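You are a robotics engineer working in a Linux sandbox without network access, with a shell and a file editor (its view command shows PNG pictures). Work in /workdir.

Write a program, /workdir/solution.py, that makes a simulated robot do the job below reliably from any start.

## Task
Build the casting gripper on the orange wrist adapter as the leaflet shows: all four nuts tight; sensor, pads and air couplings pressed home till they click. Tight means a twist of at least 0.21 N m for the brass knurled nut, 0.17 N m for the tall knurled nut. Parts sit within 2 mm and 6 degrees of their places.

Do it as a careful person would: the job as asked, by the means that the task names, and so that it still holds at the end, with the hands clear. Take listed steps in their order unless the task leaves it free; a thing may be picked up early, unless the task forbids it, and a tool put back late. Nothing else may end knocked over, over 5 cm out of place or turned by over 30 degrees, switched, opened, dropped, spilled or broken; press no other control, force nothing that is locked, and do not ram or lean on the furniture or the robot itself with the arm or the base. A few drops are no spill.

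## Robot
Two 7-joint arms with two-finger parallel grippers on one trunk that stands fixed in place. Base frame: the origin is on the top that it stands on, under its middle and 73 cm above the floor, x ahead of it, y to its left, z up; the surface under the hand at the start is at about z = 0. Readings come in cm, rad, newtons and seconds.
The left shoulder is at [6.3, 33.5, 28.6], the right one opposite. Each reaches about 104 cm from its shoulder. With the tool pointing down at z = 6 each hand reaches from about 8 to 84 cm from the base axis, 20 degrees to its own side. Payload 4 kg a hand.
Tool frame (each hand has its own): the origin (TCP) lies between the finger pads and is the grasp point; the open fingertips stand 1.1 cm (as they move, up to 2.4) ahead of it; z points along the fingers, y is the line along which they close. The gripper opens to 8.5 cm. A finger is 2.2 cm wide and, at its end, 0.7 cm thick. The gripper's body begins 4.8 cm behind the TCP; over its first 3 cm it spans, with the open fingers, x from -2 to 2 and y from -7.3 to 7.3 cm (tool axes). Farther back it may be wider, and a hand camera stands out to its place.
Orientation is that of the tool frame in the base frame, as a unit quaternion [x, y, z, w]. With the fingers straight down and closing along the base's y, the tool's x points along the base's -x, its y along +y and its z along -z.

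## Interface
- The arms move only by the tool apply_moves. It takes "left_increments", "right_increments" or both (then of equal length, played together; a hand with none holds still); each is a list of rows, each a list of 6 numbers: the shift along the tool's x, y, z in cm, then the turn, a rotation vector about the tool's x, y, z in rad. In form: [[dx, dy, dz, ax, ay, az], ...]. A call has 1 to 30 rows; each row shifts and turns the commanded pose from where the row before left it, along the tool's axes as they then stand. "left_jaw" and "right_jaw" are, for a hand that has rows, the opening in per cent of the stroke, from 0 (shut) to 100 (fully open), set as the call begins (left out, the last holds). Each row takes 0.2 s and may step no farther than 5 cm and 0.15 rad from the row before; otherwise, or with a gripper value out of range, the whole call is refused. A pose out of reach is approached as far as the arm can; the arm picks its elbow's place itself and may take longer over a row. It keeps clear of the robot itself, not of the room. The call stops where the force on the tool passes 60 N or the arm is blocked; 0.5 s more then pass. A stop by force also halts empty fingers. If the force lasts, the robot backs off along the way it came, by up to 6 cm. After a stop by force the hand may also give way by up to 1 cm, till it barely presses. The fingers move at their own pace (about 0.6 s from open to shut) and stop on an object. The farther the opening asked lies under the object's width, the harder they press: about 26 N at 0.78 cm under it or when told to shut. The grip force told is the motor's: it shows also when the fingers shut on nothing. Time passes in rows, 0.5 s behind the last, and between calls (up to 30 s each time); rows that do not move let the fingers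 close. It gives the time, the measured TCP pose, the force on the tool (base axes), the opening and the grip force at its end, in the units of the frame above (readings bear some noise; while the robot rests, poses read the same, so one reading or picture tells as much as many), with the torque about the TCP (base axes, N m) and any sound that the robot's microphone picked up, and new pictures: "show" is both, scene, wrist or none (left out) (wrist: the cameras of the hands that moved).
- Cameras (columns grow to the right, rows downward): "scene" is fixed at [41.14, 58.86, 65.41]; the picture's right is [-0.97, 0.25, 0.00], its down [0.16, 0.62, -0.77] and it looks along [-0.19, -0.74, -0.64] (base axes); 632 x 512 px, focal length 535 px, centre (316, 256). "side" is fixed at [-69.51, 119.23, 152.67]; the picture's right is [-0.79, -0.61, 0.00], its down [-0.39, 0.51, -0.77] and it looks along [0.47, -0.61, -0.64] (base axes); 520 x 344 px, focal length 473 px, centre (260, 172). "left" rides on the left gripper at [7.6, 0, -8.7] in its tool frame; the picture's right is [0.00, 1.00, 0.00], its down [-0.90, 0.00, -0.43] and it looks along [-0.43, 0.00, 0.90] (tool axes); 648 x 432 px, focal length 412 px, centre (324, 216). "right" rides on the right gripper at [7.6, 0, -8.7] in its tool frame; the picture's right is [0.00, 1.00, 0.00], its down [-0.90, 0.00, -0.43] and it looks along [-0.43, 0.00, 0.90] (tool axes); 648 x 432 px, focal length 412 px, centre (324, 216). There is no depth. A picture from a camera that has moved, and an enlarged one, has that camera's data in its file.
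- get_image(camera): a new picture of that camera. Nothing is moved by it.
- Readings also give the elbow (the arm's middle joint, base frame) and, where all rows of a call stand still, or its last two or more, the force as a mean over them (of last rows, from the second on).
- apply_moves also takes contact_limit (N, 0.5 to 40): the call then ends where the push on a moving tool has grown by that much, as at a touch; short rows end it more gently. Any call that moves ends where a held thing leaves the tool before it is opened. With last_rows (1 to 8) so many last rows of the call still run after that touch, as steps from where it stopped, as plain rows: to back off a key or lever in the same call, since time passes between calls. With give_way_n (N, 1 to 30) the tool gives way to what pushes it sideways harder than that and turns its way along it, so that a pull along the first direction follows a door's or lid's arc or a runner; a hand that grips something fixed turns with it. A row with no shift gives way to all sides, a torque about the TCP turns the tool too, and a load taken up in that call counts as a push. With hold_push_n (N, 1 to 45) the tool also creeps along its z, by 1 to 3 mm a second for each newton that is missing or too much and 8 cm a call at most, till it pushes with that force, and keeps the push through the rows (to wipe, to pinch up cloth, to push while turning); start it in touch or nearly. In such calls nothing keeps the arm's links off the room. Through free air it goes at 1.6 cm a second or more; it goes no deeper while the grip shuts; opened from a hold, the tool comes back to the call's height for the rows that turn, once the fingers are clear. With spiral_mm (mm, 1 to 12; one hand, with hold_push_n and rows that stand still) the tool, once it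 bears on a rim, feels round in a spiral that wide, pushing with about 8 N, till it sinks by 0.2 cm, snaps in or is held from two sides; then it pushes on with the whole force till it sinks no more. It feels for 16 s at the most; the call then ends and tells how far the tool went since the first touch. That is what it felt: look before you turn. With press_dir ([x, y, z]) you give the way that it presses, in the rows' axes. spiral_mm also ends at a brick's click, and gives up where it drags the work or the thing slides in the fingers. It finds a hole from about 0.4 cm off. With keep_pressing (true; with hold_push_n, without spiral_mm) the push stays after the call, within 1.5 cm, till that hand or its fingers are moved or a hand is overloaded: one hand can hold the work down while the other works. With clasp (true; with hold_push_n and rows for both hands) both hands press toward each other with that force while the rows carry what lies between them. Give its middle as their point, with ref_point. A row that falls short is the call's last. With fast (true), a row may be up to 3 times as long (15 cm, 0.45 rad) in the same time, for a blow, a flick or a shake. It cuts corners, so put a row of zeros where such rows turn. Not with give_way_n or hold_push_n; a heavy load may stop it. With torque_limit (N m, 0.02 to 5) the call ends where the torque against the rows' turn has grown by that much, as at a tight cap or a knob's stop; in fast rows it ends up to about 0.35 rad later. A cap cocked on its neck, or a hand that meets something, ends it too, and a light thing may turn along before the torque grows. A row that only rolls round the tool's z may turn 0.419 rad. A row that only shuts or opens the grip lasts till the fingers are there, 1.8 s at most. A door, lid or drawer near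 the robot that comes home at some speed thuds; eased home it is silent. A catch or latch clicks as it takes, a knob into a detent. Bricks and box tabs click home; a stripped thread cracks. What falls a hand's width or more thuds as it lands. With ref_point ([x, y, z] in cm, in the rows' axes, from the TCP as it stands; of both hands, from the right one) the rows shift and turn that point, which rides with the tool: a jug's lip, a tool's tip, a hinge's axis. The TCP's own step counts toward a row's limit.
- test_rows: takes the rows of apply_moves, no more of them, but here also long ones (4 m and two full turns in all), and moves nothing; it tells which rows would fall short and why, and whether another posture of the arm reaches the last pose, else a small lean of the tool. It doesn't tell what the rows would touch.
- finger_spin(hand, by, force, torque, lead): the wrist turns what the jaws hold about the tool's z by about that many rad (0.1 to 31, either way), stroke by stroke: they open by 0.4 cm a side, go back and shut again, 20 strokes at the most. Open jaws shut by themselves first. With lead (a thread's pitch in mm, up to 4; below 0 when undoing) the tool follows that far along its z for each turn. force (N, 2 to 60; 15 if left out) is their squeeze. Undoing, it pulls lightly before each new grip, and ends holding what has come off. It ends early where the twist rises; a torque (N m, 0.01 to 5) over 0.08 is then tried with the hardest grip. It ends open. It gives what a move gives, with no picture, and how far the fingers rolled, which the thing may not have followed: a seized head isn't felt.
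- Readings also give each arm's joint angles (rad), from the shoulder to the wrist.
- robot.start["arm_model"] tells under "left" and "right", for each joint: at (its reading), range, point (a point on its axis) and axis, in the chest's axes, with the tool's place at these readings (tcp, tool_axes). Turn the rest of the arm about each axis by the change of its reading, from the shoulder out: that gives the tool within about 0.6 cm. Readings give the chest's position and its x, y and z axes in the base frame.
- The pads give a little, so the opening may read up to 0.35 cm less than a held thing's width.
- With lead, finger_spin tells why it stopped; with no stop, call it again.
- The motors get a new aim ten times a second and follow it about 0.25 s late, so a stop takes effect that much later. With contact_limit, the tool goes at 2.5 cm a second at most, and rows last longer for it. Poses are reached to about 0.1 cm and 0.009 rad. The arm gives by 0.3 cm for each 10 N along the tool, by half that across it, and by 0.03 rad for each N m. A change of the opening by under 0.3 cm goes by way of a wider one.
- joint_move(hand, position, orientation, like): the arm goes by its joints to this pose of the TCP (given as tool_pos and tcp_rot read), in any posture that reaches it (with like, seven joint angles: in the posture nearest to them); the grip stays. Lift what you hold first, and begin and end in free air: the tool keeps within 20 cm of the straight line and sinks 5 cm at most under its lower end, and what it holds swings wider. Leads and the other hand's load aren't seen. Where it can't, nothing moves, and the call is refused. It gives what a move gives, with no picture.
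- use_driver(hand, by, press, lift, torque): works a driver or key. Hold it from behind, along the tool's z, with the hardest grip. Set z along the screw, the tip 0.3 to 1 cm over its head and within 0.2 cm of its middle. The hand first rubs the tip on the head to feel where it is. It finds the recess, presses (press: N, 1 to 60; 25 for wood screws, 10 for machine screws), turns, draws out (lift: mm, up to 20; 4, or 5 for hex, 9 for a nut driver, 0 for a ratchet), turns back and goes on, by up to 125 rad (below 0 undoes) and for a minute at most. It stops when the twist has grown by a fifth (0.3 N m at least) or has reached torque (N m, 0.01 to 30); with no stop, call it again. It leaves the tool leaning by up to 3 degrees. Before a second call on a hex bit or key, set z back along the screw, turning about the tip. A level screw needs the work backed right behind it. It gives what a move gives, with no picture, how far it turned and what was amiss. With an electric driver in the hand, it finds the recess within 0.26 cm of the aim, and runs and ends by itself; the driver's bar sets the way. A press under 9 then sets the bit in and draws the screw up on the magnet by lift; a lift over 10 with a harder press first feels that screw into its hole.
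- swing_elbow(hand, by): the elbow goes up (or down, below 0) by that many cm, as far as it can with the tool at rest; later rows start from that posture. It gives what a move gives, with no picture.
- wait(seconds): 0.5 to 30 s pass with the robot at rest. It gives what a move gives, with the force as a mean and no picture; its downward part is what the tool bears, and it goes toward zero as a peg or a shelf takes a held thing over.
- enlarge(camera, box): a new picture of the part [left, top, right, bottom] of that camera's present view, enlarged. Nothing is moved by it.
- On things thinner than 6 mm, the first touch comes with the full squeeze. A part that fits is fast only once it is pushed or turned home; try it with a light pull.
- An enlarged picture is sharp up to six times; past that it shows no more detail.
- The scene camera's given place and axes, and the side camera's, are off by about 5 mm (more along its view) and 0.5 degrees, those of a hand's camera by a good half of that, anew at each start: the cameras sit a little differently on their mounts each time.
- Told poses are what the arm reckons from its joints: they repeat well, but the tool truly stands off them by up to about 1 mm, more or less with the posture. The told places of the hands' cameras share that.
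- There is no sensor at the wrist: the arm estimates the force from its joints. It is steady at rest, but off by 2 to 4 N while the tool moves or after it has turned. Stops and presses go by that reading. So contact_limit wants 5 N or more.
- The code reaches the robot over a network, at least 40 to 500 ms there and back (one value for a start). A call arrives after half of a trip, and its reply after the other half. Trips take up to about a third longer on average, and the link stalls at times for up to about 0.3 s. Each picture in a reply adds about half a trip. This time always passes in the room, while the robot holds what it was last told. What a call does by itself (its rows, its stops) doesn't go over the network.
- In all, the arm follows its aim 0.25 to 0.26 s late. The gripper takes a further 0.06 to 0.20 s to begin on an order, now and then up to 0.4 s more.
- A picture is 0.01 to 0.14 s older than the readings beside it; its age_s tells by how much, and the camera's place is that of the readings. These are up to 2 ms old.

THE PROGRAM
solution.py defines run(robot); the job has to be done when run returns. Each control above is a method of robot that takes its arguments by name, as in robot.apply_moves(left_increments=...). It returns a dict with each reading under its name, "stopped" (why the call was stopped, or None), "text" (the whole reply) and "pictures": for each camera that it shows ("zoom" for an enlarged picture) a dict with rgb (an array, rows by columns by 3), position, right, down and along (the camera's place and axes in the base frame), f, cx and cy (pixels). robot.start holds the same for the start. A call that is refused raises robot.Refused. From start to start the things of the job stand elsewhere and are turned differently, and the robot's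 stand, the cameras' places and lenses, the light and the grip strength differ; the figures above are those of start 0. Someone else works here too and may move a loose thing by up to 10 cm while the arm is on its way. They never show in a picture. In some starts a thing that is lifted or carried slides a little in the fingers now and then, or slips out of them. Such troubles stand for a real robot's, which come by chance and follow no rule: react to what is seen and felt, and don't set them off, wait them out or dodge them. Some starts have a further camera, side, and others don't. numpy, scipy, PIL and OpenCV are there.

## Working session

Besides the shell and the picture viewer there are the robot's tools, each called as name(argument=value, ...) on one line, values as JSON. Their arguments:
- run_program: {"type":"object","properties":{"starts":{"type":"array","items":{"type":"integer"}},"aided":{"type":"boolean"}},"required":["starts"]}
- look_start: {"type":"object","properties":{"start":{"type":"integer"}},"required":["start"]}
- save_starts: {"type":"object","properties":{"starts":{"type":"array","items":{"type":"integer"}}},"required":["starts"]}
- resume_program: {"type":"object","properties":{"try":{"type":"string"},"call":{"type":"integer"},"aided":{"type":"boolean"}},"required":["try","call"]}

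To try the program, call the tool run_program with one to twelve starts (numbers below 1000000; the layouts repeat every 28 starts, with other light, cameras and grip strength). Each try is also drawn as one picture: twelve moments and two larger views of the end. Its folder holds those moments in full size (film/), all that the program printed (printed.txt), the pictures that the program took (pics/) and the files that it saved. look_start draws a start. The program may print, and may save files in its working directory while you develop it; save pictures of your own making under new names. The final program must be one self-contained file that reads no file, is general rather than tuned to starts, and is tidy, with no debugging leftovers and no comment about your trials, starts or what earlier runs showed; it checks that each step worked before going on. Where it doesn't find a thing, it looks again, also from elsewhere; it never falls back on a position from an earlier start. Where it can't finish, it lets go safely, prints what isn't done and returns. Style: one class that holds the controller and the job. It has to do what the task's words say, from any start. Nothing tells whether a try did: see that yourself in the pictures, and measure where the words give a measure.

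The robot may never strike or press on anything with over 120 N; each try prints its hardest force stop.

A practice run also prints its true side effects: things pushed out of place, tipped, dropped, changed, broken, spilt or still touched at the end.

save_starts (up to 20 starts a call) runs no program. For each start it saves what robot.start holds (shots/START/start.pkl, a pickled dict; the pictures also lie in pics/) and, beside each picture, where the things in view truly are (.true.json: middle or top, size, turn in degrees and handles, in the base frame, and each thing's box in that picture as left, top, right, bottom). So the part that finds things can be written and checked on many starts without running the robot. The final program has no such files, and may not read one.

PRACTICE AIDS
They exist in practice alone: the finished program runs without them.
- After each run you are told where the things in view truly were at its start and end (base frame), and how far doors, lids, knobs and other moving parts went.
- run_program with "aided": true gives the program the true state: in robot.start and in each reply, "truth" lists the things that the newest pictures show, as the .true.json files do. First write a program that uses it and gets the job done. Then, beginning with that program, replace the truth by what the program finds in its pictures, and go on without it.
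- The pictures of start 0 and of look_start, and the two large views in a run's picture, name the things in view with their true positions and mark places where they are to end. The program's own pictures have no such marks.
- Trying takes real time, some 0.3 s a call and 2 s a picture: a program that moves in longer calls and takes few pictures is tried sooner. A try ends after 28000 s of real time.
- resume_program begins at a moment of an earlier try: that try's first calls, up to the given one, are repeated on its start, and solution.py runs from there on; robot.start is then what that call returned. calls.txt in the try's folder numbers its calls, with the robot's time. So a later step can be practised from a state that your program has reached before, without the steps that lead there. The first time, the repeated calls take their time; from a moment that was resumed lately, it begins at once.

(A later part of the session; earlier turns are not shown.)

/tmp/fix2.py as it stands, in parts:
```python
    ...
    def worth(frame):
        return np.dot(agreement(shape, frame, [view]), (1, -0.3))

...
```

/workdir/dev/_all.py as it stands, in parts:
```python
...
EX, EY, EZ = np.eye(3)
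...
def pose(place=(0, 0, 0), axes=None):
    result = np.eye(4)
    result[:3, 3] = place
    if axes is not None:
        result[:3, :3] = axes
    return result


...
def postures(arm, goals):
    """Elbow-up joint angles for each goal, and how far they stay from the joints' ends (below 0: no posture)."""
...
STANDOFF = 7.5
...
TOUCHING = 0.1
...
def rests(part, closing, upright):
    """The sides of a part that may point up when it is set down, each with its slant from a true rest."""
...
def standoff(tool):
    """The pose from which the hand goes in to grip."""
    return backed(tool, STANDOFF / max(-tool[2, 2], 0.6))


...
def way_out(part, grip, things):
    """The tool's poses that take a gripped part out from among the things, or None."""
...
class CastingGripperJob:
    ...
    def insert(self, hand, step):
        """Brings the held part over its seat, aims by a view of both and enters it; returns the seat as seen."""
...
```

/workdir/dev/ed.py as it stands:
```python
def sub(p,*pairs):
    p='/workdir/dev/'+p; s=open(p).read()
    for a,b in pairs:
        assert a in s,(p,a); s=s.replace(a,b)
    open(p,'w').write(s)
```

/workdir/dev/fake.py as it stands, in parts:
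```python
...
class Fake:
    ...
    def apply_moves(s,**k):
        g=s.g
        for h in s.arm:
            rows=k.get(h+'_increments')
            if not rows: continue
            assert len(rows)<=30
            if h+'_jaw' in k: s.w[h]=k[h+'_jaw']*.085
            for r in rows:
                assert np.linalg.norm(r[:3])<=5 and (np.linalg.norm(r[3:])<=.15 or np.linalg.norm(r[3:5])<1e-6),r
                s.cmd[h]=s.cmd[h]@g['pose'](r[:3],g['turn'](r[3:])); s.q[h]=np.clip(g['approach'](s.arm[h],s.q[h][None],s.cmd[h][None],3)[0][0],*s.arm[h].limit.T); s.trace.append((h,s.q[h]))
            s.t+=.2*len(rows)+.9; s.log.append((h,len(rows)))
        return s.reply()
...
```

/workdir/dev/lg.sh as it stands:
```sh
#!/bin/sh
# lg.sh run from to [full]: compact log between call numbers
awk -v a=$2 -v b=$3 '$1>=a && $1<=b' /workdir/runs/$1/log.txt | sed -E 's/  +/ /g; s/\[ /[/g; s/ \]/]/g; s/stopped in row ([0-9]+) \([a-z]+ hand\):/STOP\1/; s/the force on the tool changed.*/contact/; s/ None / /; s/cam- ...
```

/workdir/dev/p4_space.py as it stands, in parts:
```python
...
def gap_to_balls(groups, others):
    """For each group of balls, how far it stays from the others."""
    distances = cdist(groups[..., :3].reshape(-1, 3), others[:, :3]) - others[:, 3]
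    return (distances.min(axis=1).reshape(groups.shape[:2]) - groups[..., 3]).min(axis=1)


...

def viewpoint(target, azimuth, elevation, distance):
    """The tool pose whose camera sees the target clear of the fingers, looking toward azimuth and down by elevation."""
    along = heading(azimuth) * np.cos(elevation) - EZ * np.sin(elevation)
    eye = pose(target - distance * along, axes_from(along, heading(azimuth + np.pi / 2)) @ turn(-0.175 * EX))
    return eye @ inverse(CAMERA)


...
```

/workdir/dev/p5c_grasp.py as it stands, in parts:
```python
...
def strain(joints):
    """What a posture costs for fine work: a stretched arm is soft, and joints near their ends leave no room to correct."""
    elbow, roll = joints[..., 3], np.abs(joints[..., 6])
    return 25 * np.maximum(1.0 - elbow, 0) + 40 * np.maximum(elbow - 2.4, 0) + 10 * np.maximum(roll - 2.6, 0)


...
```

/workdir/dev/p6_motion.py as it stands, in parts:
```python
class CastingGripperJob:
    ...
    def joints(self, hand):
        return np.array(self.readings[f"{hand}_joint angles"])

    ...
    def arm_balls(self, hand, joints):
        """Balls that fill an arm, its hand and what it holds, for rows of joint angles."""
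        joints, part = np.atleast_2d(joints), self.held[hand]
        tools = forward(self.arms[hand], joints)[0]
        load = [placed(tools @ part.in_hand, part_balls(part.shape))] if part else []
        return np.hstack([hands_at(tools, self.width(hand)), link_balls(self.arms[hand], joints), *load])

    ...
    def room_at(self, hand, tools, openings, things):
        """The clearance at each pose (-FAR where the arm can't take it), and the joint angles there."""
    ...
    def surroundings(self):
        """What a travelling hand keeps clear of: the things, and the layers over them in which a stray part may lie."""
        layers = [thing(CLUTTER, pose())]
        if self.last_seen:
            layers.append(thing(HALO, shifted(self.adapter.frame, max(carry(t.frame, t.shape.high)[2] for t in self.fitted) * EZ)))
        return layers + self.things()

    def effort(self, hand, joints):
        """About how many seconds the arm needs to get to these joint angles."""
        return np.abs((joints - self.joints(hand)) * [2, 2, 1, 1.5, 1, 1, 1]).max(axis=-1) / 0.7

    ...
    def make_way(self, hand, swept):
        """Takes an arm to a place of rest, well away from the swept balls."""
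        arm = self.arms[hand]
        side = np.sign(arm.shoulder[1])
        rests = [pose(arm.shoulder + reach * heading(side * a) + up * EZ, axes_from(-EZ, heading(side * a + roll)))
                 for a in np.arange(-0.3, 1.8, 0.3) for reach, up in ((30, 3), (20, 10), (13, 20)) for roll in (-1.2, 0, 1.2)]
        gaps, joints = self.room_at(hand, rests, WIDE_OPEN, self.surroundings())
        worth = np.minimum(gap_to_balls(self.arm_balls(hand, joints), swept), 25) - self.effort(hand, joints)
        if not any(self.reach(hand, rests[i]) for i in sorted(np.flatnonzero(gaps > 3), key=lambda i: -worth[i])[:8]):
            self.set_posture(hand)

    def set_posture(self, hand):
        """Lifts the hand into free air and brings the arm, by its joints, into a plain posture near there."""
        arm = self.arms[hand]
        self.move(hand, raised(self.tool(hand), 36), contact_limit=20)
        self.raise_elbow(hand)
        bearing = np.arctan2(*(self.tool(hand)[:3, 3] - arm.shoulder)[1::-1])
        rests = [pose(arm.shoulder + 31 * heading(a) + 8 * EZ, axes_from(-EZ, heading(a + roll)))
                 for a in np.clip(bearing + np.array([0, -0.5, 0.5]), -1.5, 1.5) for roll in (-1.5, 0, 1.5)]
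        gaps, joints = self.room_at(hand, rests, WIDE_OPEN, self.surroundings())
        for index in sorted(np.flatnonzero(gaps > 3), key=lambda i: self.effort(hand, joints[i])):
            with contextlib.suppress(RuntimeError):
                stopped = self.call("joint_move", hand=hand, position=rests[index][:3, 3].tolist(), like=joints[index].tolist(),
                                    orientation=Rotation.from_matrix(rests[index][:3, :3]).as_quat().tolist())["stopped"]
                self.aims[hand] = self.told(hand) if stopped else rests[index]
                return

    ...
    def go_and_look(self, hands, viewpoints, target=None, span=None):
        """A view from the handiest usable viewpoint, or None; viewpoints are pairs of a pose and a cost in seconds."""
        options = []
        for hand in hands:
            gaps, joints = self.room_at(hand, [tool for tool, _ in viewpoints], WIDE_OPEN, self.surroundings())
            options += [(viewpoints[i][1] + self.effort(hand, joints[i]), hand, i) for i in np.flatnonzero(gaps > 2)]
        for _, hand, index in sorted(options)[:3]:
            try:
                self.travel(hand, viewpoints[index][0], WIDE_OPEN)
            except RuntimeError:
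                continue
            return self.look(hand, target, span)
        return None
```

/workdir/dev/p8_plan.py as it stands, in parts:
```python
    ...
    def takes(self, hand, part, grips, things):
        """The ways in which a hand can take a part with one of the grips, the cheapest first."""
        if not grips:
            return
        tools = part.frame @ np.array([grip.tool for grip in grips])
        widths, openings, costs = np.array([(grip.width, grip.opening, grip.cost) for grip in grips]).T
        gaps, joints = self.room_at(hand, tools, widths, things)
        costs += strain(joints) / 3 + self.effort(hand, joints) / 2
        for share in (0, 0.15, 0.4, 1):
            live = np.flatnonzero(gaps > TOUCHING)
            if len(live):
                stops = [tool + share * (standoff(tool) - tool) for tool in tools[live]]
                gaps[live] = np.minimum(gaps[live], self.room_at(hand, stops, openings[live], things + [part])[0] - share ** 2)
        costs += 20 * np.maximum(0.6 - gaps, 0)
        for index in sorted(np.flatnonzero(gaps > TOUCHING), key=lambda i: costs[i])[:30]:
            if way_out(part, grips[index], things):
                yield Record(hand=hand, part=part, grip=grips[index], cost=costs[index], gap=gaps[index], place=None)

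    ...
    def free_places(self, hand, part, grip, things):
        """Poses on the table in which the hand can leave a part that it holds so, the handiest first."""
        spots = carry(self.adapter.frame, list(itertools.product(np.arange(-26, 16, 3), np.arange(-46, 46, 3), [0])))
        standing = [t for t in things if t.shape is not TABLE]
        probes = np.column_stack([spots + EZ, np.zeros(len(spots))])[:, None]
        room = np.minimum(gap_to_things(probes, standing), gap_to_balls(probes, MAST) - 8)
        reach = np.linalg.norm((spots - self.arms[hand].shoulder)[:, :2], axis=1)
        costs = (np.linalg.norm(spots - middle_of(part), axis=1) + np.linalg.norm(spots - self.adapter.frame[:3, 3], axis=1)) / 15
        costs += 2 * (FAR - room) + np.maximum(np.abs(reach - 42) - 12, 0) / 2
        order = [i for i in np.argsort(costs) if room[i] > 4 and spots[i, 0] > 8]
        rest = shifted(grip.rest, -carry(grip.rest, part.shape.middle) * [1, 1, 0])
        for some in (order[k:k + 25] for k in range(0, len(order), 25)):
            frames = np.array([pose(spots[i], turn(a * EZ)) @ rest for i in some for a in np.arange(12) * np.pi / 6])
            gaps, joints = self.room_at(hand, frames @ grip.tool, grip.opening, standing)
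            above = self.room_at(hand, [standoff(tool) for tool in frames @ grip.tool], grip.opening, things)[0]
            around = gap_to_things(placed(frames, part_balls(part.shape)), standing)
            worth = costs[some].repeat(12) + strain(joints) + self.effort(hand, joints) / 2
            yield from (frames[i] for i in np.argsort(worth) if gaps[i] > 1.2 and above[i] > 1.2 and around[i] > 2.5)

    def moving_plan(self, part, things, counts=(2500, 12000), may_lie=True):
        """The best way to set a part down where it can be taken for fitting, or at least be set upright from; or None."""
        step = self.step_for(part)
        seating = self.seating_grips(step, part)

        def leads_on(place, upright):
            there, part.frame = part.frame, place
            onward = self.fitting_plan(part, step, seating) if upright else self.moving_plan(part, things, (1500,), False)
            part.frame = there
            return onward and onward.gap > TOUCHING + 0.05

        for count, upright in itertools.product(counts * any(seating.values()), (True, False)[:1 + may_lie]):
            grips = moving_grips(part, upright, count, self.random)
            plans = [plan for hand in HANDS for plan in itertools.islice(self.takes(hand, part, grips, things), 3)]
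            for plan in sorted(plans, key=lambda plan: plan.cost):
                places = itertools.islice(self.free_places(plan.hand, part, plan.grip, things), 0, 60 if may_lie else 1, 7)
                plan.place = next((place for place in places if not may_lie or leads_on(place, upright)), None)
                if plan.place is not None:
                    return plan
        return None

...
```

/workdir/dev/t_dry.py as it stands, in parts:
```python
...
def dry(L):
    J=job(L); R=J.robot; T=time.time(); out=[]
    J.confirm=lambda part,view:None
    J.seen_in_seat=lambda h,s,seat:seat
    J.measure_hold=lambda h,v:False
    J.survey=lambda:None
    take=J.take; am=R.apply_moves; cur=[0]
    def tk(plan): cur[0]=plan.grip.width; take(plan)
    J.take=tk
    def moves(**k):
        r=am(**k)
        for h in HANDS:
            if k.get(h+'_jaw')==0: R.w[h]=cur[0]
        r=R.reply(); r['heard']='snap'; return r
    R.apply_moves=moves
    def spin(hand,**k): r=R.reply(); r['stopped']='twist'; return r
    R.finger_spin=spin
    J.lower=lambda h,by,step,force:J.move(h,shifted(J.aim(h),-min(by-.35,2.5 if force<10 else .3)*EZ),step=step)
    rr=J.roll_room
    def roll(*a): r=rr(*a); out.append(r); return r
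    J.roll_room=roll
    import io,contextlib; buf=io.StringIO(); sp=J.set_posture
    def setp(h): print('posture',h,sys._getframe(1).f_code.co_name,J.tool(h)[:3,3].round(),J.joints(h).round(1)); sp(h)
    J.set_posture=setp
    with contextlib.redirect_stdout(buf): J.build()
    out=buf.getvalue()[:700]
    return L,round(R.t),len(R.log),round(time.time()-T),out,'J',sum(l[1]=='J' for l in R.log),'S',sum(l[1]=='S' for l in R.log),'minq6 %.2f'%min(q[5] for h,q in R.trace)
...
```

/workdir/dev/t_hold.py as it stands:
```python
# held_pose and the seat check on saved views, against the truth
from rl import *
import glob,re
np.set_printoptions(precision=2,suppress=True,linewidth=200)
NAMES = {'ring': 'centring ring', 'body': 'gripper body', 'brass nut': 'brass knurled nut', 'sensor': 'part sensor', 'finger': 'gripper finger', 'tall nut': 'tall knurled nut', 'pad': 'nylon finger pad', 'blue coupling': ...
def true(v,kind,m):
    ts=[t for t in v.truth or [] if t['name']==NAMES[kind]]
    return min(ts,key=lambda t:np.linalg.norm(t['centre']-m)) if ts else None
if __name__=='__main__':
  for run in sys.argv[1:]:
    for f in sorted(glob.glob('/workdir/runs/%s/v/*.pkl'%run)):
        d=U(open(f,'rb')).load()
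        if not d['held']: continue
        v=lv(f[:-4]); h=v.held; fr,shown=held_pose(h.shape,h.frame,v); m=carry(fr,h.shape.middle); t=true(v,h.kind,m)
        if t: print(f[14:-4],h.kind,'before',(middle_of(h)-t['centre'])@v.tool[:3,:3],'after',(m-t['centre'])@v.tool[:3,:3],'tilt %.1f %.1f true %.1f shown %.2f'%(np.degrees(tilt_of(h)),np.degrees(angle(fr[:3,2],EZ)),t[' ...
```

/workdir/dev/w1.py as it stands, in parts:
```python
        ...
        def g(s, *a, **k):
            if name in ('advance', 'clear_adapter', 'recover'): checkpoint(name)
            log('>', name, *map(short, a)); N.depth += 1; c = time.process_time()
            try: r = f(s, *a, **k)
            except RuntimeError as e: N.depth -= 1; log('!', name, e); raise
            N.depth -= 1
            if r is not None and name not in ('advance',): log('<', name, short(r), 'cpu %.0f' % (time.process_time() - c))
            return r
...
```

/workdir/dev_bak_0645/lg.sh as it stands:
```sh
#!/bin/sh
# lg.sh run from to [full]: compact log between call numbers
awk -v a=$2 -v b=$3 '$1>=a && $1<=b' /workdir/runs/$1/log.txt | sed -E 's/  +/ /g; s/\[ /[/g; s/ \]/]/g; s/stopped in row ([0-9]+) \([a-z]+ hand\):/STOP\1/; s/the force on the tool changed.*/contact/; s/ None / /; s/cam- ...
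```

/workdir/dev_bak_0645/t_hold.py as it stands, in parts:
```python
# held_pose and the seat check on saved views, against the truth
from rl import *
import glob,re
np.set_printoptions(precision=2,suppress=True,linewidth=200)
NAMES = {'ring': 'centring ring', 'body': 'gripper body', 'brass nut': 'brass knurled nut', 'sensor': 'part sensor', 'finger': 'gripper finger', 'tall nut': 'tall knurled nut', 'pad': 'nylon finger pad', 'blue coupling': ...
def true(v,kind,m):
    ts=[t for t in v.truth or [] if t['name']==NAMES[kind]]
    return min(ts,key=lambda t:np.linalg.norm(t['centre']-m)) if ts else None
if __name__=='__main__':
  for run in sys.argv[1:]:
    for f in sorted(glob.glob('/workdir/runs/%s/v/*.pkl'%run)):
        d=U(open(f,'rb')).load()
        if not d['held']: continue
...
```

```bash
cd /workdir/dev; cat > /tmp/edit4.py <<'EOF'
import sys; sys.path.insert(0,'/workdir/dev')
from ed import sub
sub('p6_motion.py',
('''        worth = np.minimum(gap_to_balls(self.arm_balls(hand, joints), swept), 25) - self.effort(hand, joints)
        if not any(self.reach(hand, rests[i]) for i in sorted(np.flatnonzero(gaps > 3), key=lambda i: -worth[i])[:8]):''',
'''        worth = np.minimum(gap_to_balls(self.arm_balls(hand, joints), swept), 25) - self.effort(hand, joints) - tightness(gaps)
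        if not any(self.reach(hand, rests[i]) for i in sorted(np.flatnonzero(gaps > 1), key=lambda i: -worth[i])[:8]):'''),
('''sorted(np.flatnonzero(gaps > 3), key=lambda i: self.effort(hand, joints[i])):''','''sorted(np.flatnonzero(gaps > 1), key=lambda i: self.effort(hand, joints[i]) + tightness(gaps[i])):'''),
('''            options += [(viewpoints[i][1] + self.effort(hand, joints[i]), hand, i) for i in np.flatnonzero(gaps > 2)]''',
'''            options += [(viewpoints[i][1] + self.effort(hand, joints[i]) + tightness(gaps[i]), hand, i) for i in np.flatnonzero(gaps > 1)]'''))
sub('p4_space.py',('''def viewpoint(''','''def tightness(gaps):
    """What it costs, in seconds, to take a pose in free air with so little room around it."""
    return 8 * np.maximum(2.5 - gaps, 0)


def viewpoint('''))
sub('t_dry.py',("            if k.get(h+'_jaw')==0: R.w[h]=cur[0]\n","            if k.get(h+'_jaw')==0 or 'torque_limit' in k and h+'_jaw' in k: R.w[h]=cur[0]\n"),
("    J.set_posture=setp\n","""    J.set_posture=setp; re=J.reach
    def reach(h,goal,o=None):
        q=J.joints(h); r=re(h,goal,o)
        if not r: print('no reach',h,sys._getframe(2).f_code.co_name,goal[:3,3].round(),'from',q.round(1),'now',J.joints(h).round(1),'want',postures(J.arms[h],[goal])[0][0].round(1),'gap',J.room_at(h,[goal],8.5,J.surroundings())[0].round(1))
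        return r
    J.reach=reach
"""))
EOF
python3 /tmp/edit4.py; python3 t_dry.py 9 14 2 4 19 23 | sed 's/\\n/\n   /g' | cut -c1-220
```

```text
(9, 780, 303, 20, 'no reach right make_way [ 26. -33.  39.] from [ 1.2  0.7  0.1  1.1 -0.1  1.3  0.5] now [ 1.2  0.7  0.1  1.1 -0.1  1.3  0.5] want [-0.  -0.3  0.   1.8  0.   1.6  0. ] gap [1.2]
   no reach right make_way [ 26. -33.  39.] from [ 1.2  0.7  0.1  1.1 -0.1  1.3  0.5] now [ 1.2  0.7  0.1  1.1 -0.1  1.3  0.5] want [-0.  -0.3  0.   1.8  0.   1.6  1.2] gap [1.2]
   no reach right make_way [ 35. -24.  32.] from [ 1.4  0.5  0.6  1.4 -0.3  1.2 -0.2] now [ 1.4  0.5  0.6  1.4 -0.3  1.2 -0.2] want [ 0.3 -0.   0.   1.8  0.   1.3  0. ] gap [1.1]
   no reach right make_way [ 35. -24.  32.] from [ 1.4  0.5  0.6  1.4 -0.3  1.2 -0.2] now [ 1.4  0.5  0.6  1.4 -0.3  1.2 -0.2] want [ 0.3 -0.   0.   1.8  0.   1.3  1.2] gap [1', 'J', 3, 'S', 2, 'minq6 0.26')
(14, 876, 349, 17, 'The gripper is built.
   ', 'J', 2, 'S', 9, 'minq6 0.30')
(2, 697, 260, 9, 'The gripper is built.
   ', 'J', 2, 'S', 6, 'minq6 0.30')
(4, 794, 309, 17, 'The gripper is built.
   ', 'J', 2, 'S', 5, 'minq6 0.29')
(19, 557, 209, 9, 'no reach right take [  4. -57.   8.] from [-1.   0.4  0.3  2.2 -0.2  0.6 -0.7] now [-1.   0.4  0.3  2.2 -0.2  0.6 -0.7] want [-2.7  0.9  0.   2.4 -1.   1.  -3. ] gap [1.1]
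   Setback: the right arm was held up (it fell short).
   Setback: the right arm was held up (it fell short).
   Setback: the right arm was held up (it fell short).
   Giving up: the setbacks do not end.
   Setback: the right arm was held up (it fell short).
   Setback: the right arm was held up (it fell short).
   Setback: the right arm was held up (it fell short).
   The hands could not be taken clear.
   Not fitted: tall nut, pad, pad, blue coupling, red coupling.
   ', 'J', 2, 'S', 8, 'minq6 0.30')
(23, 720, 277, 12, 'no reach left put_down [ 19. -15.  11.] from [ 1.3  1.   0.1  1.  -0.3  0.6  0.5] now [ 1.3  1.   0.1  1.  -0.3  0.6  0.5] want [ 1.   0.7 -0.   1.7 -0.7  0.9  2.2] gap [3.7]
   no reach left put_down [ 19. -15.  11.] from [ 1.3  1.   0.1  1.  -0.3  0.6  0.5] now [ 1.3  1.   0.1  1.  -0.3  0.6  0.5] want [ 1.   0.7 -0.   1.7 -0.7  0.9  2.2] gap [3.7]
   posture left travel [ 23. -46.  11.] [ 1.3  1.   0.1  1.  -0.3  0.6  0.5]
   The gripper is built.
   ', 'J', 3, 'S', 6, 'minq6 0.30')
```

```bash
cd /workdir/dev; cat > /tmp/edit5.py <<'EOF'
import sys; sys.path.insert(0,'/workdir/dev')
from ed import sub
sub('p5c_grasp.py',('''    elbow, roll = joints[..., 3], np.abs(joints[..., 6])
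    return 25 * np.maximum(1.0 - elbow, 0) + 40 * np.maximum(elbow - 2.4, 0) + 10 * np.maximum(roll - 2.6, 0)
''','''    over = np.abs(joints[..., [0, 3, 6]]) - (1.6, 2.4, 2.6)
    return 25 * np.maximum(1.0 - joints[..., 3], 0) + np.maximum(over, 0) @ (25, 40, 15)
'''))
sub('fake.py',("            s.t+=.2*len(rows)+.9;","""            T=g['forward'](s.arm[h],s.q[h][None])[0][0]
            if g['apart'](T,s.cmd[h])[0]>1: print('short',h,T[:3,3].round(),s.q[h].round(2),len(rows)); s.cmd[h]=T
            s.t+=.2*len(rows)+.9;"""))
sub('t_dry.py',("out=buf.getvalue()[:700]","ls=buf.getvalue().split('\\n'); out='\\n'.join(ls if len(ls)<8 else ls[:2]+['... %d'%len(ls)]+ls[-4:])"))
EOF
python3 /tmp/edit5.py; python3 t_dry.py | sed 's/\\n/\n   /g' | cut -c1-200 | grep -v "^   ', " | sed 's/np.int64//g'
```

```text
(0, 792, 303, 15, 'no reach right put_down [ 48. -53.  10.] from [-0.3  0.8  0.5  1.7 -0.8  1.3 -0.4] now [-0.1  0.6  0.3  2.   0.5  1.2 -1.6] want [0.1 0.8 0.  2.4 2.  1.  3.1] gap [-6.]
   no reach right put_down [ 48. -53.  10.] from [-0.1  0.6  0.3  2.   0.5  1.2 -1.6] now [-0.1  0.6  0.3  2.   0.5  1.2 -1.6] want [0.1 0.8 0.  2.4 2.  1.  3.1] gap [-6.]
   posture right travel [ 25. -57.  16.] [-0.1  0.6  0.3  2.   0.5  1.2 -1.6]
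   no reach right put_down [ 48. -53.  10.] from [-0.4 -0.   0.   1.7 -0.   1.5 -1.5] now [-0.4 -0.   0.   1.7 -0.   1.5 -1.5] want [0.1 0.8 0.  2.4 2.  1.  3.1] gap [-6.]
   Setback: the right hand finds no way to [ 48. -53.  10.].
   The gripper is built.
(1, 753, 287, 11, 'The gripper is built.
(2, 676, 255, 9, 'The gripper is built.
(3, 770, 299, 16, 'short left [32. -2.  4.] [ 1.64  0.74  0.56  2.18  0.67  0.12 -1.4 ] 2
   Setback: the left arm was held up (it fell short).
   The gripper is built.
(4, 798, 310, 18, 'The gripper is built.
(5, 726, 281, 13, 'The gripper is built.
(6, 755, 296, 13, 'The gripper is built.
(7, 772, 299, 13, 'The gripper is built.
(8, 755, 303, 14, 'The gripper is built.
(9, 780, 303, 19, 'no reach right make_way [ 26. -33.  39.] from [ 1.2  0.7  0.1  1.1 -0.1  1.3  0.5] now [ 1.2  0.7  0.1  1.1 -0.1  1.3  0.5] want [-0.  -0.3  0.   1.8  0.   1.6  0. ] gap [1.2]
   no reach right make_way [ 26. -33.  39.] from [ 1.2  0.7  0.1  1.1 -0.1  1.3  0.5] now [ 1.2  0.7  0.1  1.1 -0.1  1.3  0.5] want [-0.  -0.3  0.   1.8  0.   1.6  1.2] gap [1.2]
   ... 12
   no reach right make_way [ 36. -33.  32.] from [ 1.4  0.5  0.6  1.4 -0.3  1.2 -0.2] now [ 1.4  0.5  0.6  1.4 -0.3  1.2 -0.2] want [-0.  -0.   0.   1.8  0.   1.3  0. ] gap [1.2]
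   posture right make_way [31. 11. 23.] [ 1.4  0.5  0.6  1.4 -0.3  1.2 -0.2]
   The gripper is built.
(10, 735, 291, 13, 'The gripper is built.
(11, 663, 251, 9, 'The gripper is built.
(12, 713, 269, 11, 'The gripper is built.
(13, 767, 295, 13, 'The gripper is built.
(14, 875, 349, 17, 'The gripper is built.
(15, 861, 335, 15, 'The gripper is built.
(16, 832, 324, 16, 'no reach left put_down [20. -7. 11.] from [ 1.1  0.7 -0.3  1.6 -0.2  0.8  1.5] now [ 1.1  0.7 -0.3  1.6 -0.2  0.8  1.5] want [ 1.4  0.7  0.   1.7  0.2  1.1 -2.6] gap [4.3]
   no reach left put_down [20. -7. 11.] from [ 1.1  0.7 -0.3  1.6 -0.2  0.8  1.5] now [ 1.1  0.7 -0.3  1.6 -0.2  0.8  1.5] want [ 1.4  0.7  0.   1.7  0.2  1.1 -2.6] gap [4.3]
   posture left travel [ 13. -19.  11.] [ 1.1  0.7 -0.3  1.6 -0.2  0.8  1.5]
   The gripper is built.
(17, 716, 273, 13, 'The gripper is built.
(18, 758, 292, 10, 'The gripper is built.
(19, 556, 209, 10, 'no reach right take [  4. -57.   8.] from [-1.   0.4  0.3  2.2 -0.2  0.6 -0.7] now [-1.   0.4  0.3  2.2 -0.2  0.6 -0.7] want [-2.7  0.9  0.   2.4 -1.   1.  -3. ] gap [1.1]
   short right [ 12. -64.   9.] [-2.22  0.9   0.18  2.53 -1.49  1.14 -2.75] 8
   ... 17
   Setback: the right arm was held up (it fell short).
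   The hands could not be taken clear.
   Not fitted: tall nut, pad, pad, blue coupling, red coupling.
(20, 794, 306, 13, 'The gripper is built.
(21, 732, 272, 12, 'The gripper is built.
(22, 335, 127, 6, 'short right [ 28. -67.   4.] [-0.29  0.69  0.55  2.25  0.76  0.12 -2.2 ] 2
   Setback: the right arm was held up (it fell short).
   ... 9
   Setback: the right arm was held up (it fell short).
   Giving up: the setbacks do not end.
   Not fitted: finger, finger, tall nut, tall nut, pad, pad, blue coupling, red coupling.
(23, 701, 272, 10, 'The gripper is built.
short left [52. -8. 35.] [ 0.68  0.88 -0.28  0.35  0.23  1.92  2.37] 2
(24, 2744, 1521, 135, 'Setback: the tall nut is nowhere to be seen.
   Setback: the tall nut is nowhere to be seen.
   Setback: the tall nut is nowhere to be seen.
   Giving up: the setbacks do not end.
   Not fitted: tall nut, pad, pad, blue coupling, red coupling.
(25, 819, 335, 18, 'short left [42. 44.  3.] [-0.96  0.72 -0.51  2.24 -0.22  0.12  1.33] 7
   short left [43. 45.  3.] [-0.97  0.71 -0.52  2.24 -0.22  0.12  1.33] 5
   Setback: the left arm was held up (it fell short).
   The gripper is built.
(26, 718, 269, 12, 'The gripper is built.
(27, 694, 262, 13, 'The gripper is built.
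```

```bash
cd /workdir/dev; cat > /tmp/edit6.py <<'EOF'
import sys; sys.path.insert(0,'/workdir/dev')
from ed import sub
sub('fake.py',("*s.arm[h].limit.T)","*np.array(s.start['arm_model'][h]['range']).T)"))
sub('p8_plan.py',
('''            above = self.room_at(hand, [standoff(tool) for tool in frames @ grip.tool], grip.opening, things)[0]
''','''            above = np.minimum(*(self.room_at(hand, tools, grip.opening, things)[0] for tools in
                                 (pose(STANDOFF * EZ) @ frames @ grip.tool, [standoff(tool) for tool in frames @ grip.tool])))
'''),
('''            if way_out(part, grips[index], things):
''','''            way = way_out(part, grips[index], things)
            if way and self.room_at(hand, way, widths[index], [])[0].min() > 0:
'''),
('''        def leads_on(place, upright):''','''        def leads_on(place, upright, most):'''),
('''            return onward and onward.gap > TOUCHING + 0.05
''','''            return onward and onward.gap > TOUCHING + 0.05 and onward.cost < most
'''),
('''        for count, upright in itertools.product(counts * any(seating.values()), (True, False)[:1 + may_lie]):
''','''        for (count, most), upright in itertools.product(zip(counts * any(seating.values()), (40, np.inf)), (True, False)[:1 + may_lie]):
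'''),
('leads_on(place, upright)), None)','leads_on(place, upright, most)), None)'))
EOF
python3 /tmp/edit6.py; python3 t_plan.py 19 24 0 16 13 4 | cut -c1-600; python3 t_dry.py 19 22 25 0 3 16 | sed 's/\\n/\n   /g' | cut -c1-200 | grep -v "^   ', " | sed 's/np.int64//g'
```

```text
19 (8s) brass nut:r c18 g0.50 L24 T88->T7 L57 | tall nut:r c13 g0.63 L45 T80->T0 L35 | tall nut:r c26 g0.23 L8 T82->T90 L1 | tall nut:r c17 g0.59 L25 T90->T0 L65 | pad:l c10 g0.53 L12 T0->T0 L12 | pad:r c24 g0.38 L7 | blue coupling:l c5 g0.61 L13 T0->T0 L13 | red coupling:l c13 g0.72 L34 T0->T0 L34
24 (32s) E | pad:r c34 g0.12 L21 T0->T15 L36 | E | tall nut(body):l c15 g0.21 L1 T0->T0 L1 11s | E | tall nut:l c9 g0.20 L1 T0->T0 L1 11s | ring:l c24 g0.44 L41 T0->T17 L23 | brass nut:l c11 g0.58 L28 T0->T0 L28 | finger:r c4 g0.61 L21 T0->T0 L21 | blue coupling:l c21 g0.37 L31 T0->T0 L31
0 (7s) E | finger:r c23 g0.21 L12 T0->T7 L4 | body:r c37 g0.32 L14 | brass nut:r c14 g0.47 L38 T89->T90 L37 | brass nut:r c19 g0.49 L25 T90->T7 L57 | sensor:l c5 g0.66 L28 T0->T0 L28 | finger:r c3 g0.67 L13 T1->T0 L12
16 (8s) E | sensor:r c6 g0.62 L21 T0->T0 L21 | E | pad:l c13 g0.71 L12 T0->T0 L12 | E | brass nut:r c30 g0.12 L46 T180->T90 L44 | body:r c23 g0.67 L29 | brass nut:r c22 g0.48 L34 T90->T0 L56 | finger:r c3 g0.67 L8 T0->T0 L8 | pad:r c24 g0.38 L7 | blue coupling:r c23 g0.62 L7 | red coupling:l c3 g0.72 L5 T0->T0 L5
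13 (6s) E | tall nut:l c3 g0.72 L9 T0->T0 L9 | ring:r c37 g0.30 L17 T89->T17 L63 | brass nut:r c24 g0.27 L7 | brass nut:r c6 g0.61 L18 T0->T0 L18 | tall nut:r c7 g0.73 L29 T0->T0 L29 | pad:r c24 g0.43 L7
4 (11s) E | finger:r c10 g0.56 L0 T90->T90 L1 | body:l c51 g0.17 L29 | finger:r c6 g0.63 L3 T90->T90 L3 | finger:r c17 g0.58 L39 T90->T0 L51 | pad:r c12 g0.66 L21 T0->T0 L21 | blue coupling:r c4 g0.70 L8 T0->T0 L8
(19, 819, 324, 16, 'The gripper is built.
(22, 758, 294, 17, 'The gripper is built.
(25, 802, 327, 18, 'The gripper is built.
(0, 789, 303, 14, 'The gripper is built.
(3, 751, 293, 18, 'The gripper is built.
(16, 826, 321, 17, 'The gripper is built.
```

```bash
cd /workdir; grep -n -E "Setback|Giving" runs/017_start107/printed.txt runs/017_start109/printed.txt runs/017_start113/printed.txt runs/017_start98/printed.txt | cut -d: -f1,3- | sed 's/runs.017_//; s/.printed.txt//'; sed -n '/^def blue_spot/,/^def [a-z_]*(.*$/p' dev/p5_find.py; sed -n 1,150p dev/p5b_identify.py
```

```text
start107:Setback: the tall nut needs another grip.
start107:Setback: the right hand met something on its way.
start107:Setback: the right arm was stopped on its way: stopped in row 4 (right hand): the arm was blocked (forearm on the other arm); the commanded pose is now the measured one.
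start107:Setback: the right arm was stopped on its way: stopped in row 3 (right hand): the arm was blocked (forearm on the other arm); the commanded pose is now the measured one.
start107:Setback: the right hand met something on its way.
start107:Setback: the body is no longer where it was.
start107:Setback: the body slipped out of the right hand.
start107:Setback: the body is nowhere to be seen.
start107:Setback: the body is nowhere to be seen.
start107:Setback: the body is nowhere to be seen.
start107:Giving up: the setbacks do not end.
start109:Setback: the body is not fast in its place.
start109:Setback: the body caught on something.
start109:Setback: the body slipped out of the left hand.
start109:Setback: the body is nowhere to be seen.
start109:Setback: the body is nowhere to be seen.
start109:Setback: the body is nowhere to be seen.
start109:Giving up: the setbacks do not end.
start113:Setback: the body is no longer where it was.
start113:Setback: the body is not fast in its place.
start113:Setback: the body caught on something.
start113:Setback: the body is not fast in its place.
start113:Setback: the body caught on something.
start113:Setback: the body is not fast in its place.
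start113:Giving up: the setbacks do not end.
start98:Setback: the finger is not fast in its place.
start98:Setback: the right hand did not get hold of the pad.
start98:Setback: the right hand did not get hold of the pad.
def blue_spot(views, things, adapter, on_top):
    """The middle of the longest blue thing that isn't among the things, or None."""
    images = [colour_mask(view, "blue", 0.2).astype(np.float32) for view in views]
    frame = best_rectangle(*plan_of(views, things, adapter, on_top, images, 0.4), True, (5, 26), np.arange(0, np.pi, 0.07))
    return None if frame is None else frame[:3, 3] + (3 + BAR * on_top) * EZ


def busy_spots(views, things, adapter):


SURE = 3.5
TILTS = {"ring": (0, 30, 90), "brass nut": (0, 25, 53, 90, 180), "sensor": (0, 25, 87, 180), "tall nut": (0, 25, 80, 180),
         "pad": (0, 30, 90, 128, 180), "blue coupling": (0, 25, 87, 180), "red coupling": (0, 25, 87, 180)}
LEANS = {"finger": [(0, 0), (0, -10), (0, 10), (0, -22), (0, 22), *itertools.product((-18, 18), (-16, 0, 16)),
                    (90, 0), (-90, 0), (0, -90), (0, -70), (0, -115), (180, 38)],
         "body": [(0, 0), (2, 0), (90, 0), (-90, 0), (160, 0), (-160, 0)]}
COLOURS = {"ring": "brass", "brass nut": "brass", "sensor": "yellow", "tall nut": "black", "pad": "white", "finger": "metal",
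           "body": "blue", "blue coupling": "blue", "red coupling": "red"}


def attitudes(kind):
    """The ways that a part can stand, lie or lean, as axes."""
    leans = LEANS.get(kind) or [(0, tilt) for tilt in TILTS[kind]]
    for roll, pitch in np.radians(leans):
        count = 24 if kind == "finger" else 48 if kind == "body" else 1 + int(23 * np.sin(pitch))
        for yaw in np.arange(count) * 2 * np.pi / count:
            yield turn(yaw * EZ) @ turn(pitch * EY) @ turn(roll * EX)


def has_colour(view, colour):
    if colour in ("brass", "yellow", "red", "blue"):
        return colour_mask(view, "brass" if colour == "yellow" else colour, 0.22)
    tones = view.tones - np.median(view.tones[::4, ::4], axis=(0, 1))
    grey = np.hypot(tones[..., 1], tones[..., 2]) < 0.22
    dark = view.tones[..., 0] < np.log(25 + 48)
    return grey & (dark if colour == "black" else ~dark if colour == "white" else True)


def colour_share(view, part, things):
    """How much of the part's main colour shows where it should."""
    mask = np.zeros(view.rgb.shape[:2], np.uint8)
    for solid in sorted(part.shape.solids, key=lambda s: s.colour != COLOURS[part.kind]):
        hull = cv2.convexHull(project(view, carry(part.frame, solid.rim))[0].round().astype(np.int32))
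        cv2.fillConvexPoly(mask, hull, int(solid.colour == COLOURS[part.kind]))
    pixels = np.argwhere(mask)[:, ::-1]
    pixels = pixels[::len(pixels) // 150 + 1]
    if not len(pixels):
        return 0.5
    points = on_level(view, pixels, carry(part.frame, part.shape.middle)[2])
    shown = ~np.any([hidden(t.shape, local(t.frame, points), local(t.frame, view.camera[:3, 3])) for t in view.screens + things], axis=0)
    return (has_colour(view, COLOURS[part.kind])[pixels[shown, 1], pixels[shown, 0]].sum() + 2) / (shown.sum() + 4)


WAYS = doubled(np.array([heading(a)[:2] for a in np.arange(8) * np.pi / 8]))


def ridge_windows(layer, free, reach):
    """For each direction and pixel, how clearly edges of that direction show within reach around the pixel."""
    maps, free = [], cv2.resize(free, layer.power.shape[::-1])
    faint = min(layer.faint, faintness(layer.power[free >= free.max()]))
    for way in WAYS:
        power = np.sqrt(layer.power) * np.maximum(unit(layer.edges) @ way, 0)
        ridge = np.maximum(power - 1.15 * cv2.GaussianBlur(power, (0, 0), 1.6), 0) ** 2
        clear = cv2.blur(cv2.dilate(ridge / (ridge + 0.5 * faint ** 2), np.ones((3, 3))), (3, 3))
        maps.append(np.pad(clear * free + 0.25 * (1 - free), reach, constant_values=0.22))
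    return np.lib.stride_tricks.sliding_window_view(np.array(maps, np.float32), (2 * reach + 1,) * 2, axis=(1, 2))


def may_hang(kind, axes):
    """How deep a part can hang by its collar, in a hole of a board or on its edge."""
    return float(axes[2, 2] > 0.98 and (kind == "sensor" or "coupling" in kind))


def resting(view, pixel, kind, axes, things, on_top):
    """A part in this attitude, with its middle seen at the pixel, at each height where something could bear it."""
    shape = SHAPES[kind]
    points, last = (shape.points - shape.middle) @ axes.T, -np.inf
    for level in (0, PLATE, BOARD.high[2], *np.arange(3.2, 11, 1.0) * on_top):
        middle = on_level(view, pixel, level - points[:, 2].min())
        heights = middle[2] + points[:, 2] - ground_level(middle + points * [0.8, 0.8, 1], things)
        if -0.7 < heights.min() < 0.9 and middle[2] - heights.min() > last + 0.4:
            last = middle[2] - heights.min()
            yield thing(shape, pose(on_level(view, pixel, last) - axes @ shape.middle, axes), kind)
    middle = on_level(view, pixel, BOARD.high[2] - may_hang(kind, axes) - points[:, 2].min())
    if may_hang(kind, axes) and np.any(np.abs(ground_level(middle + 2 * points, things) - BOARD.high[2]) < 0.1):
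        yield thing(shape, pose(middle - axes @ shape.middle, axes), kind)


def guesses(view, spot, kinds, things, radius, on_top):
    """For each kind whose colour shows near the spot, a few poses in which its edges meet those of the view."""
    (pixel, depth), free = project(view, spot), unexplained(view, things, on_top)
    layer = layer_for(view, view.f / depth / 9)
    reach = int(radius * view.f / depth / layer.scale)
    windows = ridge_windows(layer, free, reach)[..., ::2, ::2]
    near = free * (np.linalg.norm(np.dstack(np.indices(free.shape)[::-1]) - pixel, axis=2) < reach * layer.scale)
    for kind in kinds:
        if np.sum(near * has_colour(view, COLOURS[kind])) * (depth / view.f) ** 2 < 0.25:
            continue
        shape, found = SHAPES[kind], []
        for axes in attitudes(kind):
            drawn = drawn_edges(view, shape, pose(spot - axes @ shape.middle, axes))
            some = slice(None, None, len(drawn.points) // 90 + 1)
            x, y = (drawn.pixels[some] / layer.scale).astype(int).T
            way = np.argmax(doubled(drawn.normals[some]) @ WAYS.T, axis=1)
            scores = np.tensordot(drawn.lengths[some], windows[way, y, x] - 0.25, 1) * some.step
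            shift = np.array(np.unravel_index(scores.argmax(), scores.shape))[::-1] * 2 - reach
            found.append((scores.max(), pixel + shift * layer.scale, axes))
        found.sort(key=lambda guess: -guess[0])
        for _, at, axes in found[:4 + len(found) // 120] + [guess for guess in found if guess[2][2, 2] > 0.99999][:1]:
            yield from (part for part in resting(view, at, kind, axes, things, on_top) if colour_share(view, part, []) > 0.3)


def gap_below(part, things):
    points = carry(part.frame, part.shape.points)
    return np.min(points[:, 2] - ground_level(points, things))


def leans_on_nothing(part, things):
    """Whether a part that is nearly upright touches none of the things above its foot."""
    points = placed([part.frame], part_balls(part.shape))[0]
    return abs(part.frame[2, 2]) > 0.85 and gap_to_things(points[None, points[:, 2] > points[:, 2].min() + 0.5], things)[0] > 0.45


def nearby(part, things, gap=4.0):
    return [t for t in things if gap_to_place(middle_of(part), [t], part.shape.radius) < gap]


def variants(part, things):
    """The part as it is, and set level on the ground if it leans a little, or free to lean if it is level."""
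    yield part
    axes, middle = part.frame[:3, :3], middle_of(part)
    if is_level(part):
        yield thing(part.shape, moved(part.frame, np.array([0, 0, 0, 0.01, 0, 0]), middle), part.kind)
    elif abs(axes[2, 2]) > 0.87:
        axes = axes_from(np.sign(axes[2, 2]) * EZ, axes[:, 0])
        level = thing(part.shape, pose(middle - axes @ part.shape.middle, axes), part.kind)
        yield thing(part.shape, shifted(level.frame, -gap_below(level, things) * EZ), part.kind)


def judged(part, close, far, things):
    """The part fitted to close and far views, with a score for how well they bear it out.

    A level part stays level; one that leans is brought down on the ground, if that is near.
    """
    screens, level = nearby(part, things), is_level(part)
    part = thing(part.shape, fit(part.shape, part.frame, close + far, (min(part.shape.radius / 5 + 0.1, 0.8), 0.5, 0.4, 0.3, 0.3, 0.2, 0.2, 0.12, 0.12),
                                 LEVEL if level else (0.6, 0.6, 0.6, 0.3, 0.3, 0.3), screens), part.kind)
    gap, hangs = gap_below(part, things), may_hang(part.kind, part.frame)
    if not level and not hangs and 0.1 < abs(gap) < 0.6:
        ray = middle_of(part) - close[-1].camera[:3, 3]
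        part.frame = fit(part.shape, shifted(part.frame, -gap * ray / ray[2]), close + far, (0.2, 0.12), (0.3, 0.3, 1e-3, 0.02, 0.02, 0.02), screens)
        gap = gap_below(part, things)
    evidence = sum(np.dot(agreement(part.shape, part.frame, views, 0.12, screens), (1, -0.3)) / max(len(views), 1) for views in (close, far))
    colour = np.mean([colour_share(view, part, screens) for view in close])
    part.score = (evidence + level * (1 + 0.1 * abs(evidence)) - 20 * max(0, 0.7 - colour)
                  - 5 * max(0, gap - 0.3 - 0.3 * hangs, -gap - 0.3 - hangs) - 2 * (not level and leans_on_nothing(part, screens)))
    part.views = close
    return part
```

```bash
cd /workdir; for r in 107 109; do echo == $r; n=$(grep "body slipped" runs/017_start$r/log.txt | head -1 | awk '{print $1}'); dev/lg.sh 017_start$r $((n-6)) $((n+30)) | cut -c1-190 | head -44; done; sed -n '/^def plan_of/,/^def blue_spot/p' dev/p5_find.py | head -90
```

```text
== 107
 179 426.0 look r v062 
 179 426.0 moved [0.16,0.00] body@[17.91 -21.31 3.08] T0 s41.4 est-true [0.01 -0.11 -0.12] tilt 0.2 true 0 yaw -29.8 true -120.0
 181 430.9 play r 2 {cl'9'} at [20.47 -16.63 3.26] F [0 0 1] w 5.84 
 183 436.3 play r 8 {cl'20'} at [21.06 -15.74 10.74] F [0 0 -4] w 4.4 
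 184 438.7 play r 9 at [35.58 -41.29 13.94] F [3 -3 2] w 0.0 EXC
 184 438.7 ! insert the body slipped out of the right hand
 184 438.7 ! advance the body slipped out of the right hand
 184 438.7 > recover
 185 440.4 > advance step1:body
 185 440.4 > search body
 188 449.8 look l v063 
 190 452.5 look r v064 
 190 452.5 > take_stock [v063,v064]
 192 455.1 look l v065 
 192 455.1 examined [27.03 -36.5 3.] nothing
 195 463.9 look r v066 
 195 463.9 examined [25.53 -36.5 1.3] nothing
 197 467.5 look r v067 
 197 467.5 examined [22.03 -40. 1.3] nothing
 199 472.4 look r v068 
 199 472.4 examined [30.53 -27.25 2.8] nothing
 201 474.9 look r v069 
 201 474.9 examined [38.53 -25.26 2.8] nothing
 203 480.9 look r v070 
 203 480.9 examined [34.51 -76.76 2.8] finger@[35.6 -77.66 3.71] T0 s9.4 est-true [-0. 0.04 0.01] tilt 0.0 true 0 yaw 155.6 true 156.0
 203 480.9 > search_gripper body [35.02 -46.61 13.65]
 205 484.6 look r v071 
 207 487.9 look r v072 
 209 491.1 look r v073 
 211 494.7 look r v074 
 213 498.0 look r v075 
 213 498.0 examined [30.77 -62. 8.2] nothing
== 109
 173 393.7 look l v048 
 173 393.7 moved [0.20,0.00] body@[30.73 7.18 8.79] T2 s45.4 est-true [-0.07 0.08 -0.21] tilt 1.5 true 2 yaw 0.6 true 90.0
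 175 399.7 play l 2 {cl'9'} at [30.9 7.13 8.98] F [0 1 0] w 5.84 
 177 403.4 play l 11 {cl'20'} at [30.88 7.15 8.99] F [-4 -1 -1] w 4.39 STOP3 contact
 177 403.4 ! take the body caught on something
 177 403.4 ! advance the body caught on something
 177 403.4 > recover
 177 403.4 > put_aside left
 177 403.4 > put_down left [23.06 -33.03 0.]/[0. 60.]
 179 409.0 play l 17 at [24.28 4.49 13.87] F [0 -2 -1] w 0.0 EXC
 179 409.0 ! put_down the body slipped out of the left hand
 179 409.0 ! put_aside the body slipped out of the left hand
 179 409.0 ! recover the body slipped out of the left hand
 179 409.0 > recover
 180 411.1 > advance step1:body
 180 411.1 > search body
 182 413.0 look l v049 
 184 417.1 look l v050 
 184 417.1 > take_stock [v049,v050]
 186 420.8 look l v051 
 186 420.8 examined [12.78 3.65 3.] nothing
 186 420.8 > search_gripper body [24.21 4.54 13.69]
 188 426.2 look l v052 
 190 430.2 look l v053 
 192 434.3 look l v054 
 194 437.0 look l v055 
 196 445.9 look l v056 
 196 445.9 examined [24.32 -1.77 8.2] nothing
 198 450.0 look l v057 
 200 452.4 look l v058 
 202 458.8 look l v059 
 204 461.9 look l v060 
 206 465.6 look r v061 
 208 468.0 look r v062 
def plan_of(views, things, adapter, on_top, images, blur):
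    """A plan of what the images show just above the ground beside the things, or on top of them; and the plan's points."""
    ground = carry(adapter.frame, PLAN)
    level = ground_level(ground + 20 * on_top * EZ, things)
    points = ground + (level + 1.3)[..., None] * EZ
    plan = from_above(views, [unexplained(view, things, on_top) for view in views], images, points, blur)
    return plan * ((level > 3) & (shape_gap(HALO, PLAN) < 0) if on_top else ground[..., 0] > -2), points


def blue_spot(views, things, adapter, on_top):
```

```bash
cd /workdir; python3 dev/rl.py 017_start107 b107 63 64 65 >/dev/null; python3 dev/rl.py 017_start109 b109 49 50 51 > /dev/null; python3 - <<'EOF'
import cv2,numpy as np
ims=[[cv2.resize(cv2.imread('/workdir/runs/017_start%d/v/%03d.png'%(r,n)),(486,324)) for n in ns] for r,ns in ((107,(63,64,65)),(109,(49,50,51)))]
cv2.imwrite('/workdir/pics/bodies.png',np.vstack([np.hstack(r) for r in ims]))
EOF
cat dev/rl.py | head -30; cat dev/t_top.py | head -20
```

```text
# loads saved views and checkpoints of dev runs
import os; os.environ['OMP_NUM_THREADS']=os.environ['OPENBLAS_NUM_THREADS']='1'
import sys; sys.path.insert(0,'/workdir/dev')
from devlib import *
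g=load(*'p0_head p1_shapes p2_parts p3_vision p4_space p5_find p5b_identify p5c_grasp p6_motion p7_survey p8_plan p9_job'.split()); globals().update(g)
class U(pickle.Unpickler):
    def persistent_load(s,k):
        if k=='robot': return None
        if isinstance(k,tuple): v=lv(k[1]); v.camera=np.array(k[2]); v.doubt=k[3]; return v
        return SHAPES[k[2:]] if k.startswith('S:') else g[k]
def lv(f,n=None):
    if n is not None: f='/workdir/runs/%s/v/%03d'%(f,n)
    v=Record(**U(open(f+'.pkl','rb')).load()); v.rgb=cv2.imread(f+'.png')[...,::-1].copy()
    v.layers=[edge_layer(v.rgb,s) for s in (1,2,4)]; v.tones=v.layers[0].tones; return v
def ck(run,n):
    J=CastingGripperJob.__new__(CastingGripperJob); vars(J).update(U(open('/workdir/runs/%s/ck%04d.pkl'%(run,n),'rb')).load()); return J
def show(views,name,cols=2,scale=1,over=True):
    ims=[]
    for v in views:
        items=[(t.shape,t.frame) for t in v.things+[v.held]*bool(v.held)] if over else []
        im=overlay(g,v,items,scale); cv2.putText(im,os.path.basename(v.file),(5,18),0,.6,(255,255,0),2); ims.append(cv2.resize(im,(648*scale,432*scale)))
    while len(ims)%cols: ims.append(ims[0]*0)
    cv2.imwrite('/workdir/pics/'+name+'.png',np.vstack([np.hstack(ims[i:i+cols]) for i in range(0,len(ims),cols)])[...,::-1])
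if __name__=='__main__':
    a=sys.argv; show([lv(a[1],int(n)) for n in a[3:]],a[2],cols=min(2,len(a)-3) if len(a)<9 else 3,over=not a[2].startswith('raw'))
# the search on top of the assembly, on saved views: a seated part that counts as unknown (+), and all kinds where none is (-)
from t_hold import *
from multiprocessing import Pool
cv2.setNumThreads(1)
def one(run):
    L=open('/workdir/runs/%s/log.txt'%run).read().split('\n'); R=[]
    for l in L:
        w=l.split()
        if '> advance step' in l: step=int(re.search(r'step(\d+)',l)[1]); n=int(w[0]); pos=[]
        if '< insert' in l: pos=[]
        if ' look ' in l and 'pos' in dir(): pos.append(int(re.search(r' v(\d+)',l)[1]))
        if 'seen-seat' in l and step!=1:
            J=ck(run,n); st=J.steps[step]
            for t in J.fitted+J.loose: t.shape=SHAPES.get(t.kind,t.shape)
            seat=J.seat(st); V=[lv(run,k) for k in pos[:2]]; me=thing(SHAPES[st.kind],seat,st.kind)
            places=carry(J.adapter.frame,[(-6,0,0),*((0,y,0) for y in (-10.5,-3.5,3.5,10.5))]); tops=places+np.outer(ground_level(places+20*EZ,J.fitted)+1.3,EZ)
            spot=min(tops,key=lambda p:np.linalg.norm(p-middle_of(me))); things=J.furniture+J.fitted
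            P=ranked(guesses(V[0],spot,[st.kind],things,3.6,True),V,[],things)
            N=ranked(guesses(V[0],spot,[k for k in SHAPES if k!='body'],things+[me],3.6,True),V,[],things+[me])
            R.append('%s %s %d + %s - %s'%(st.kind,run[4:],len(V),[(round(float(p.score),1),round(np.degrees(tilt_of(p))),(middle_of(p)-middle_of(me)).round(1).tolist()) for p in P[:1]],[(p.kind,round(float(p.score),1)) for p in N[:2]]))
```

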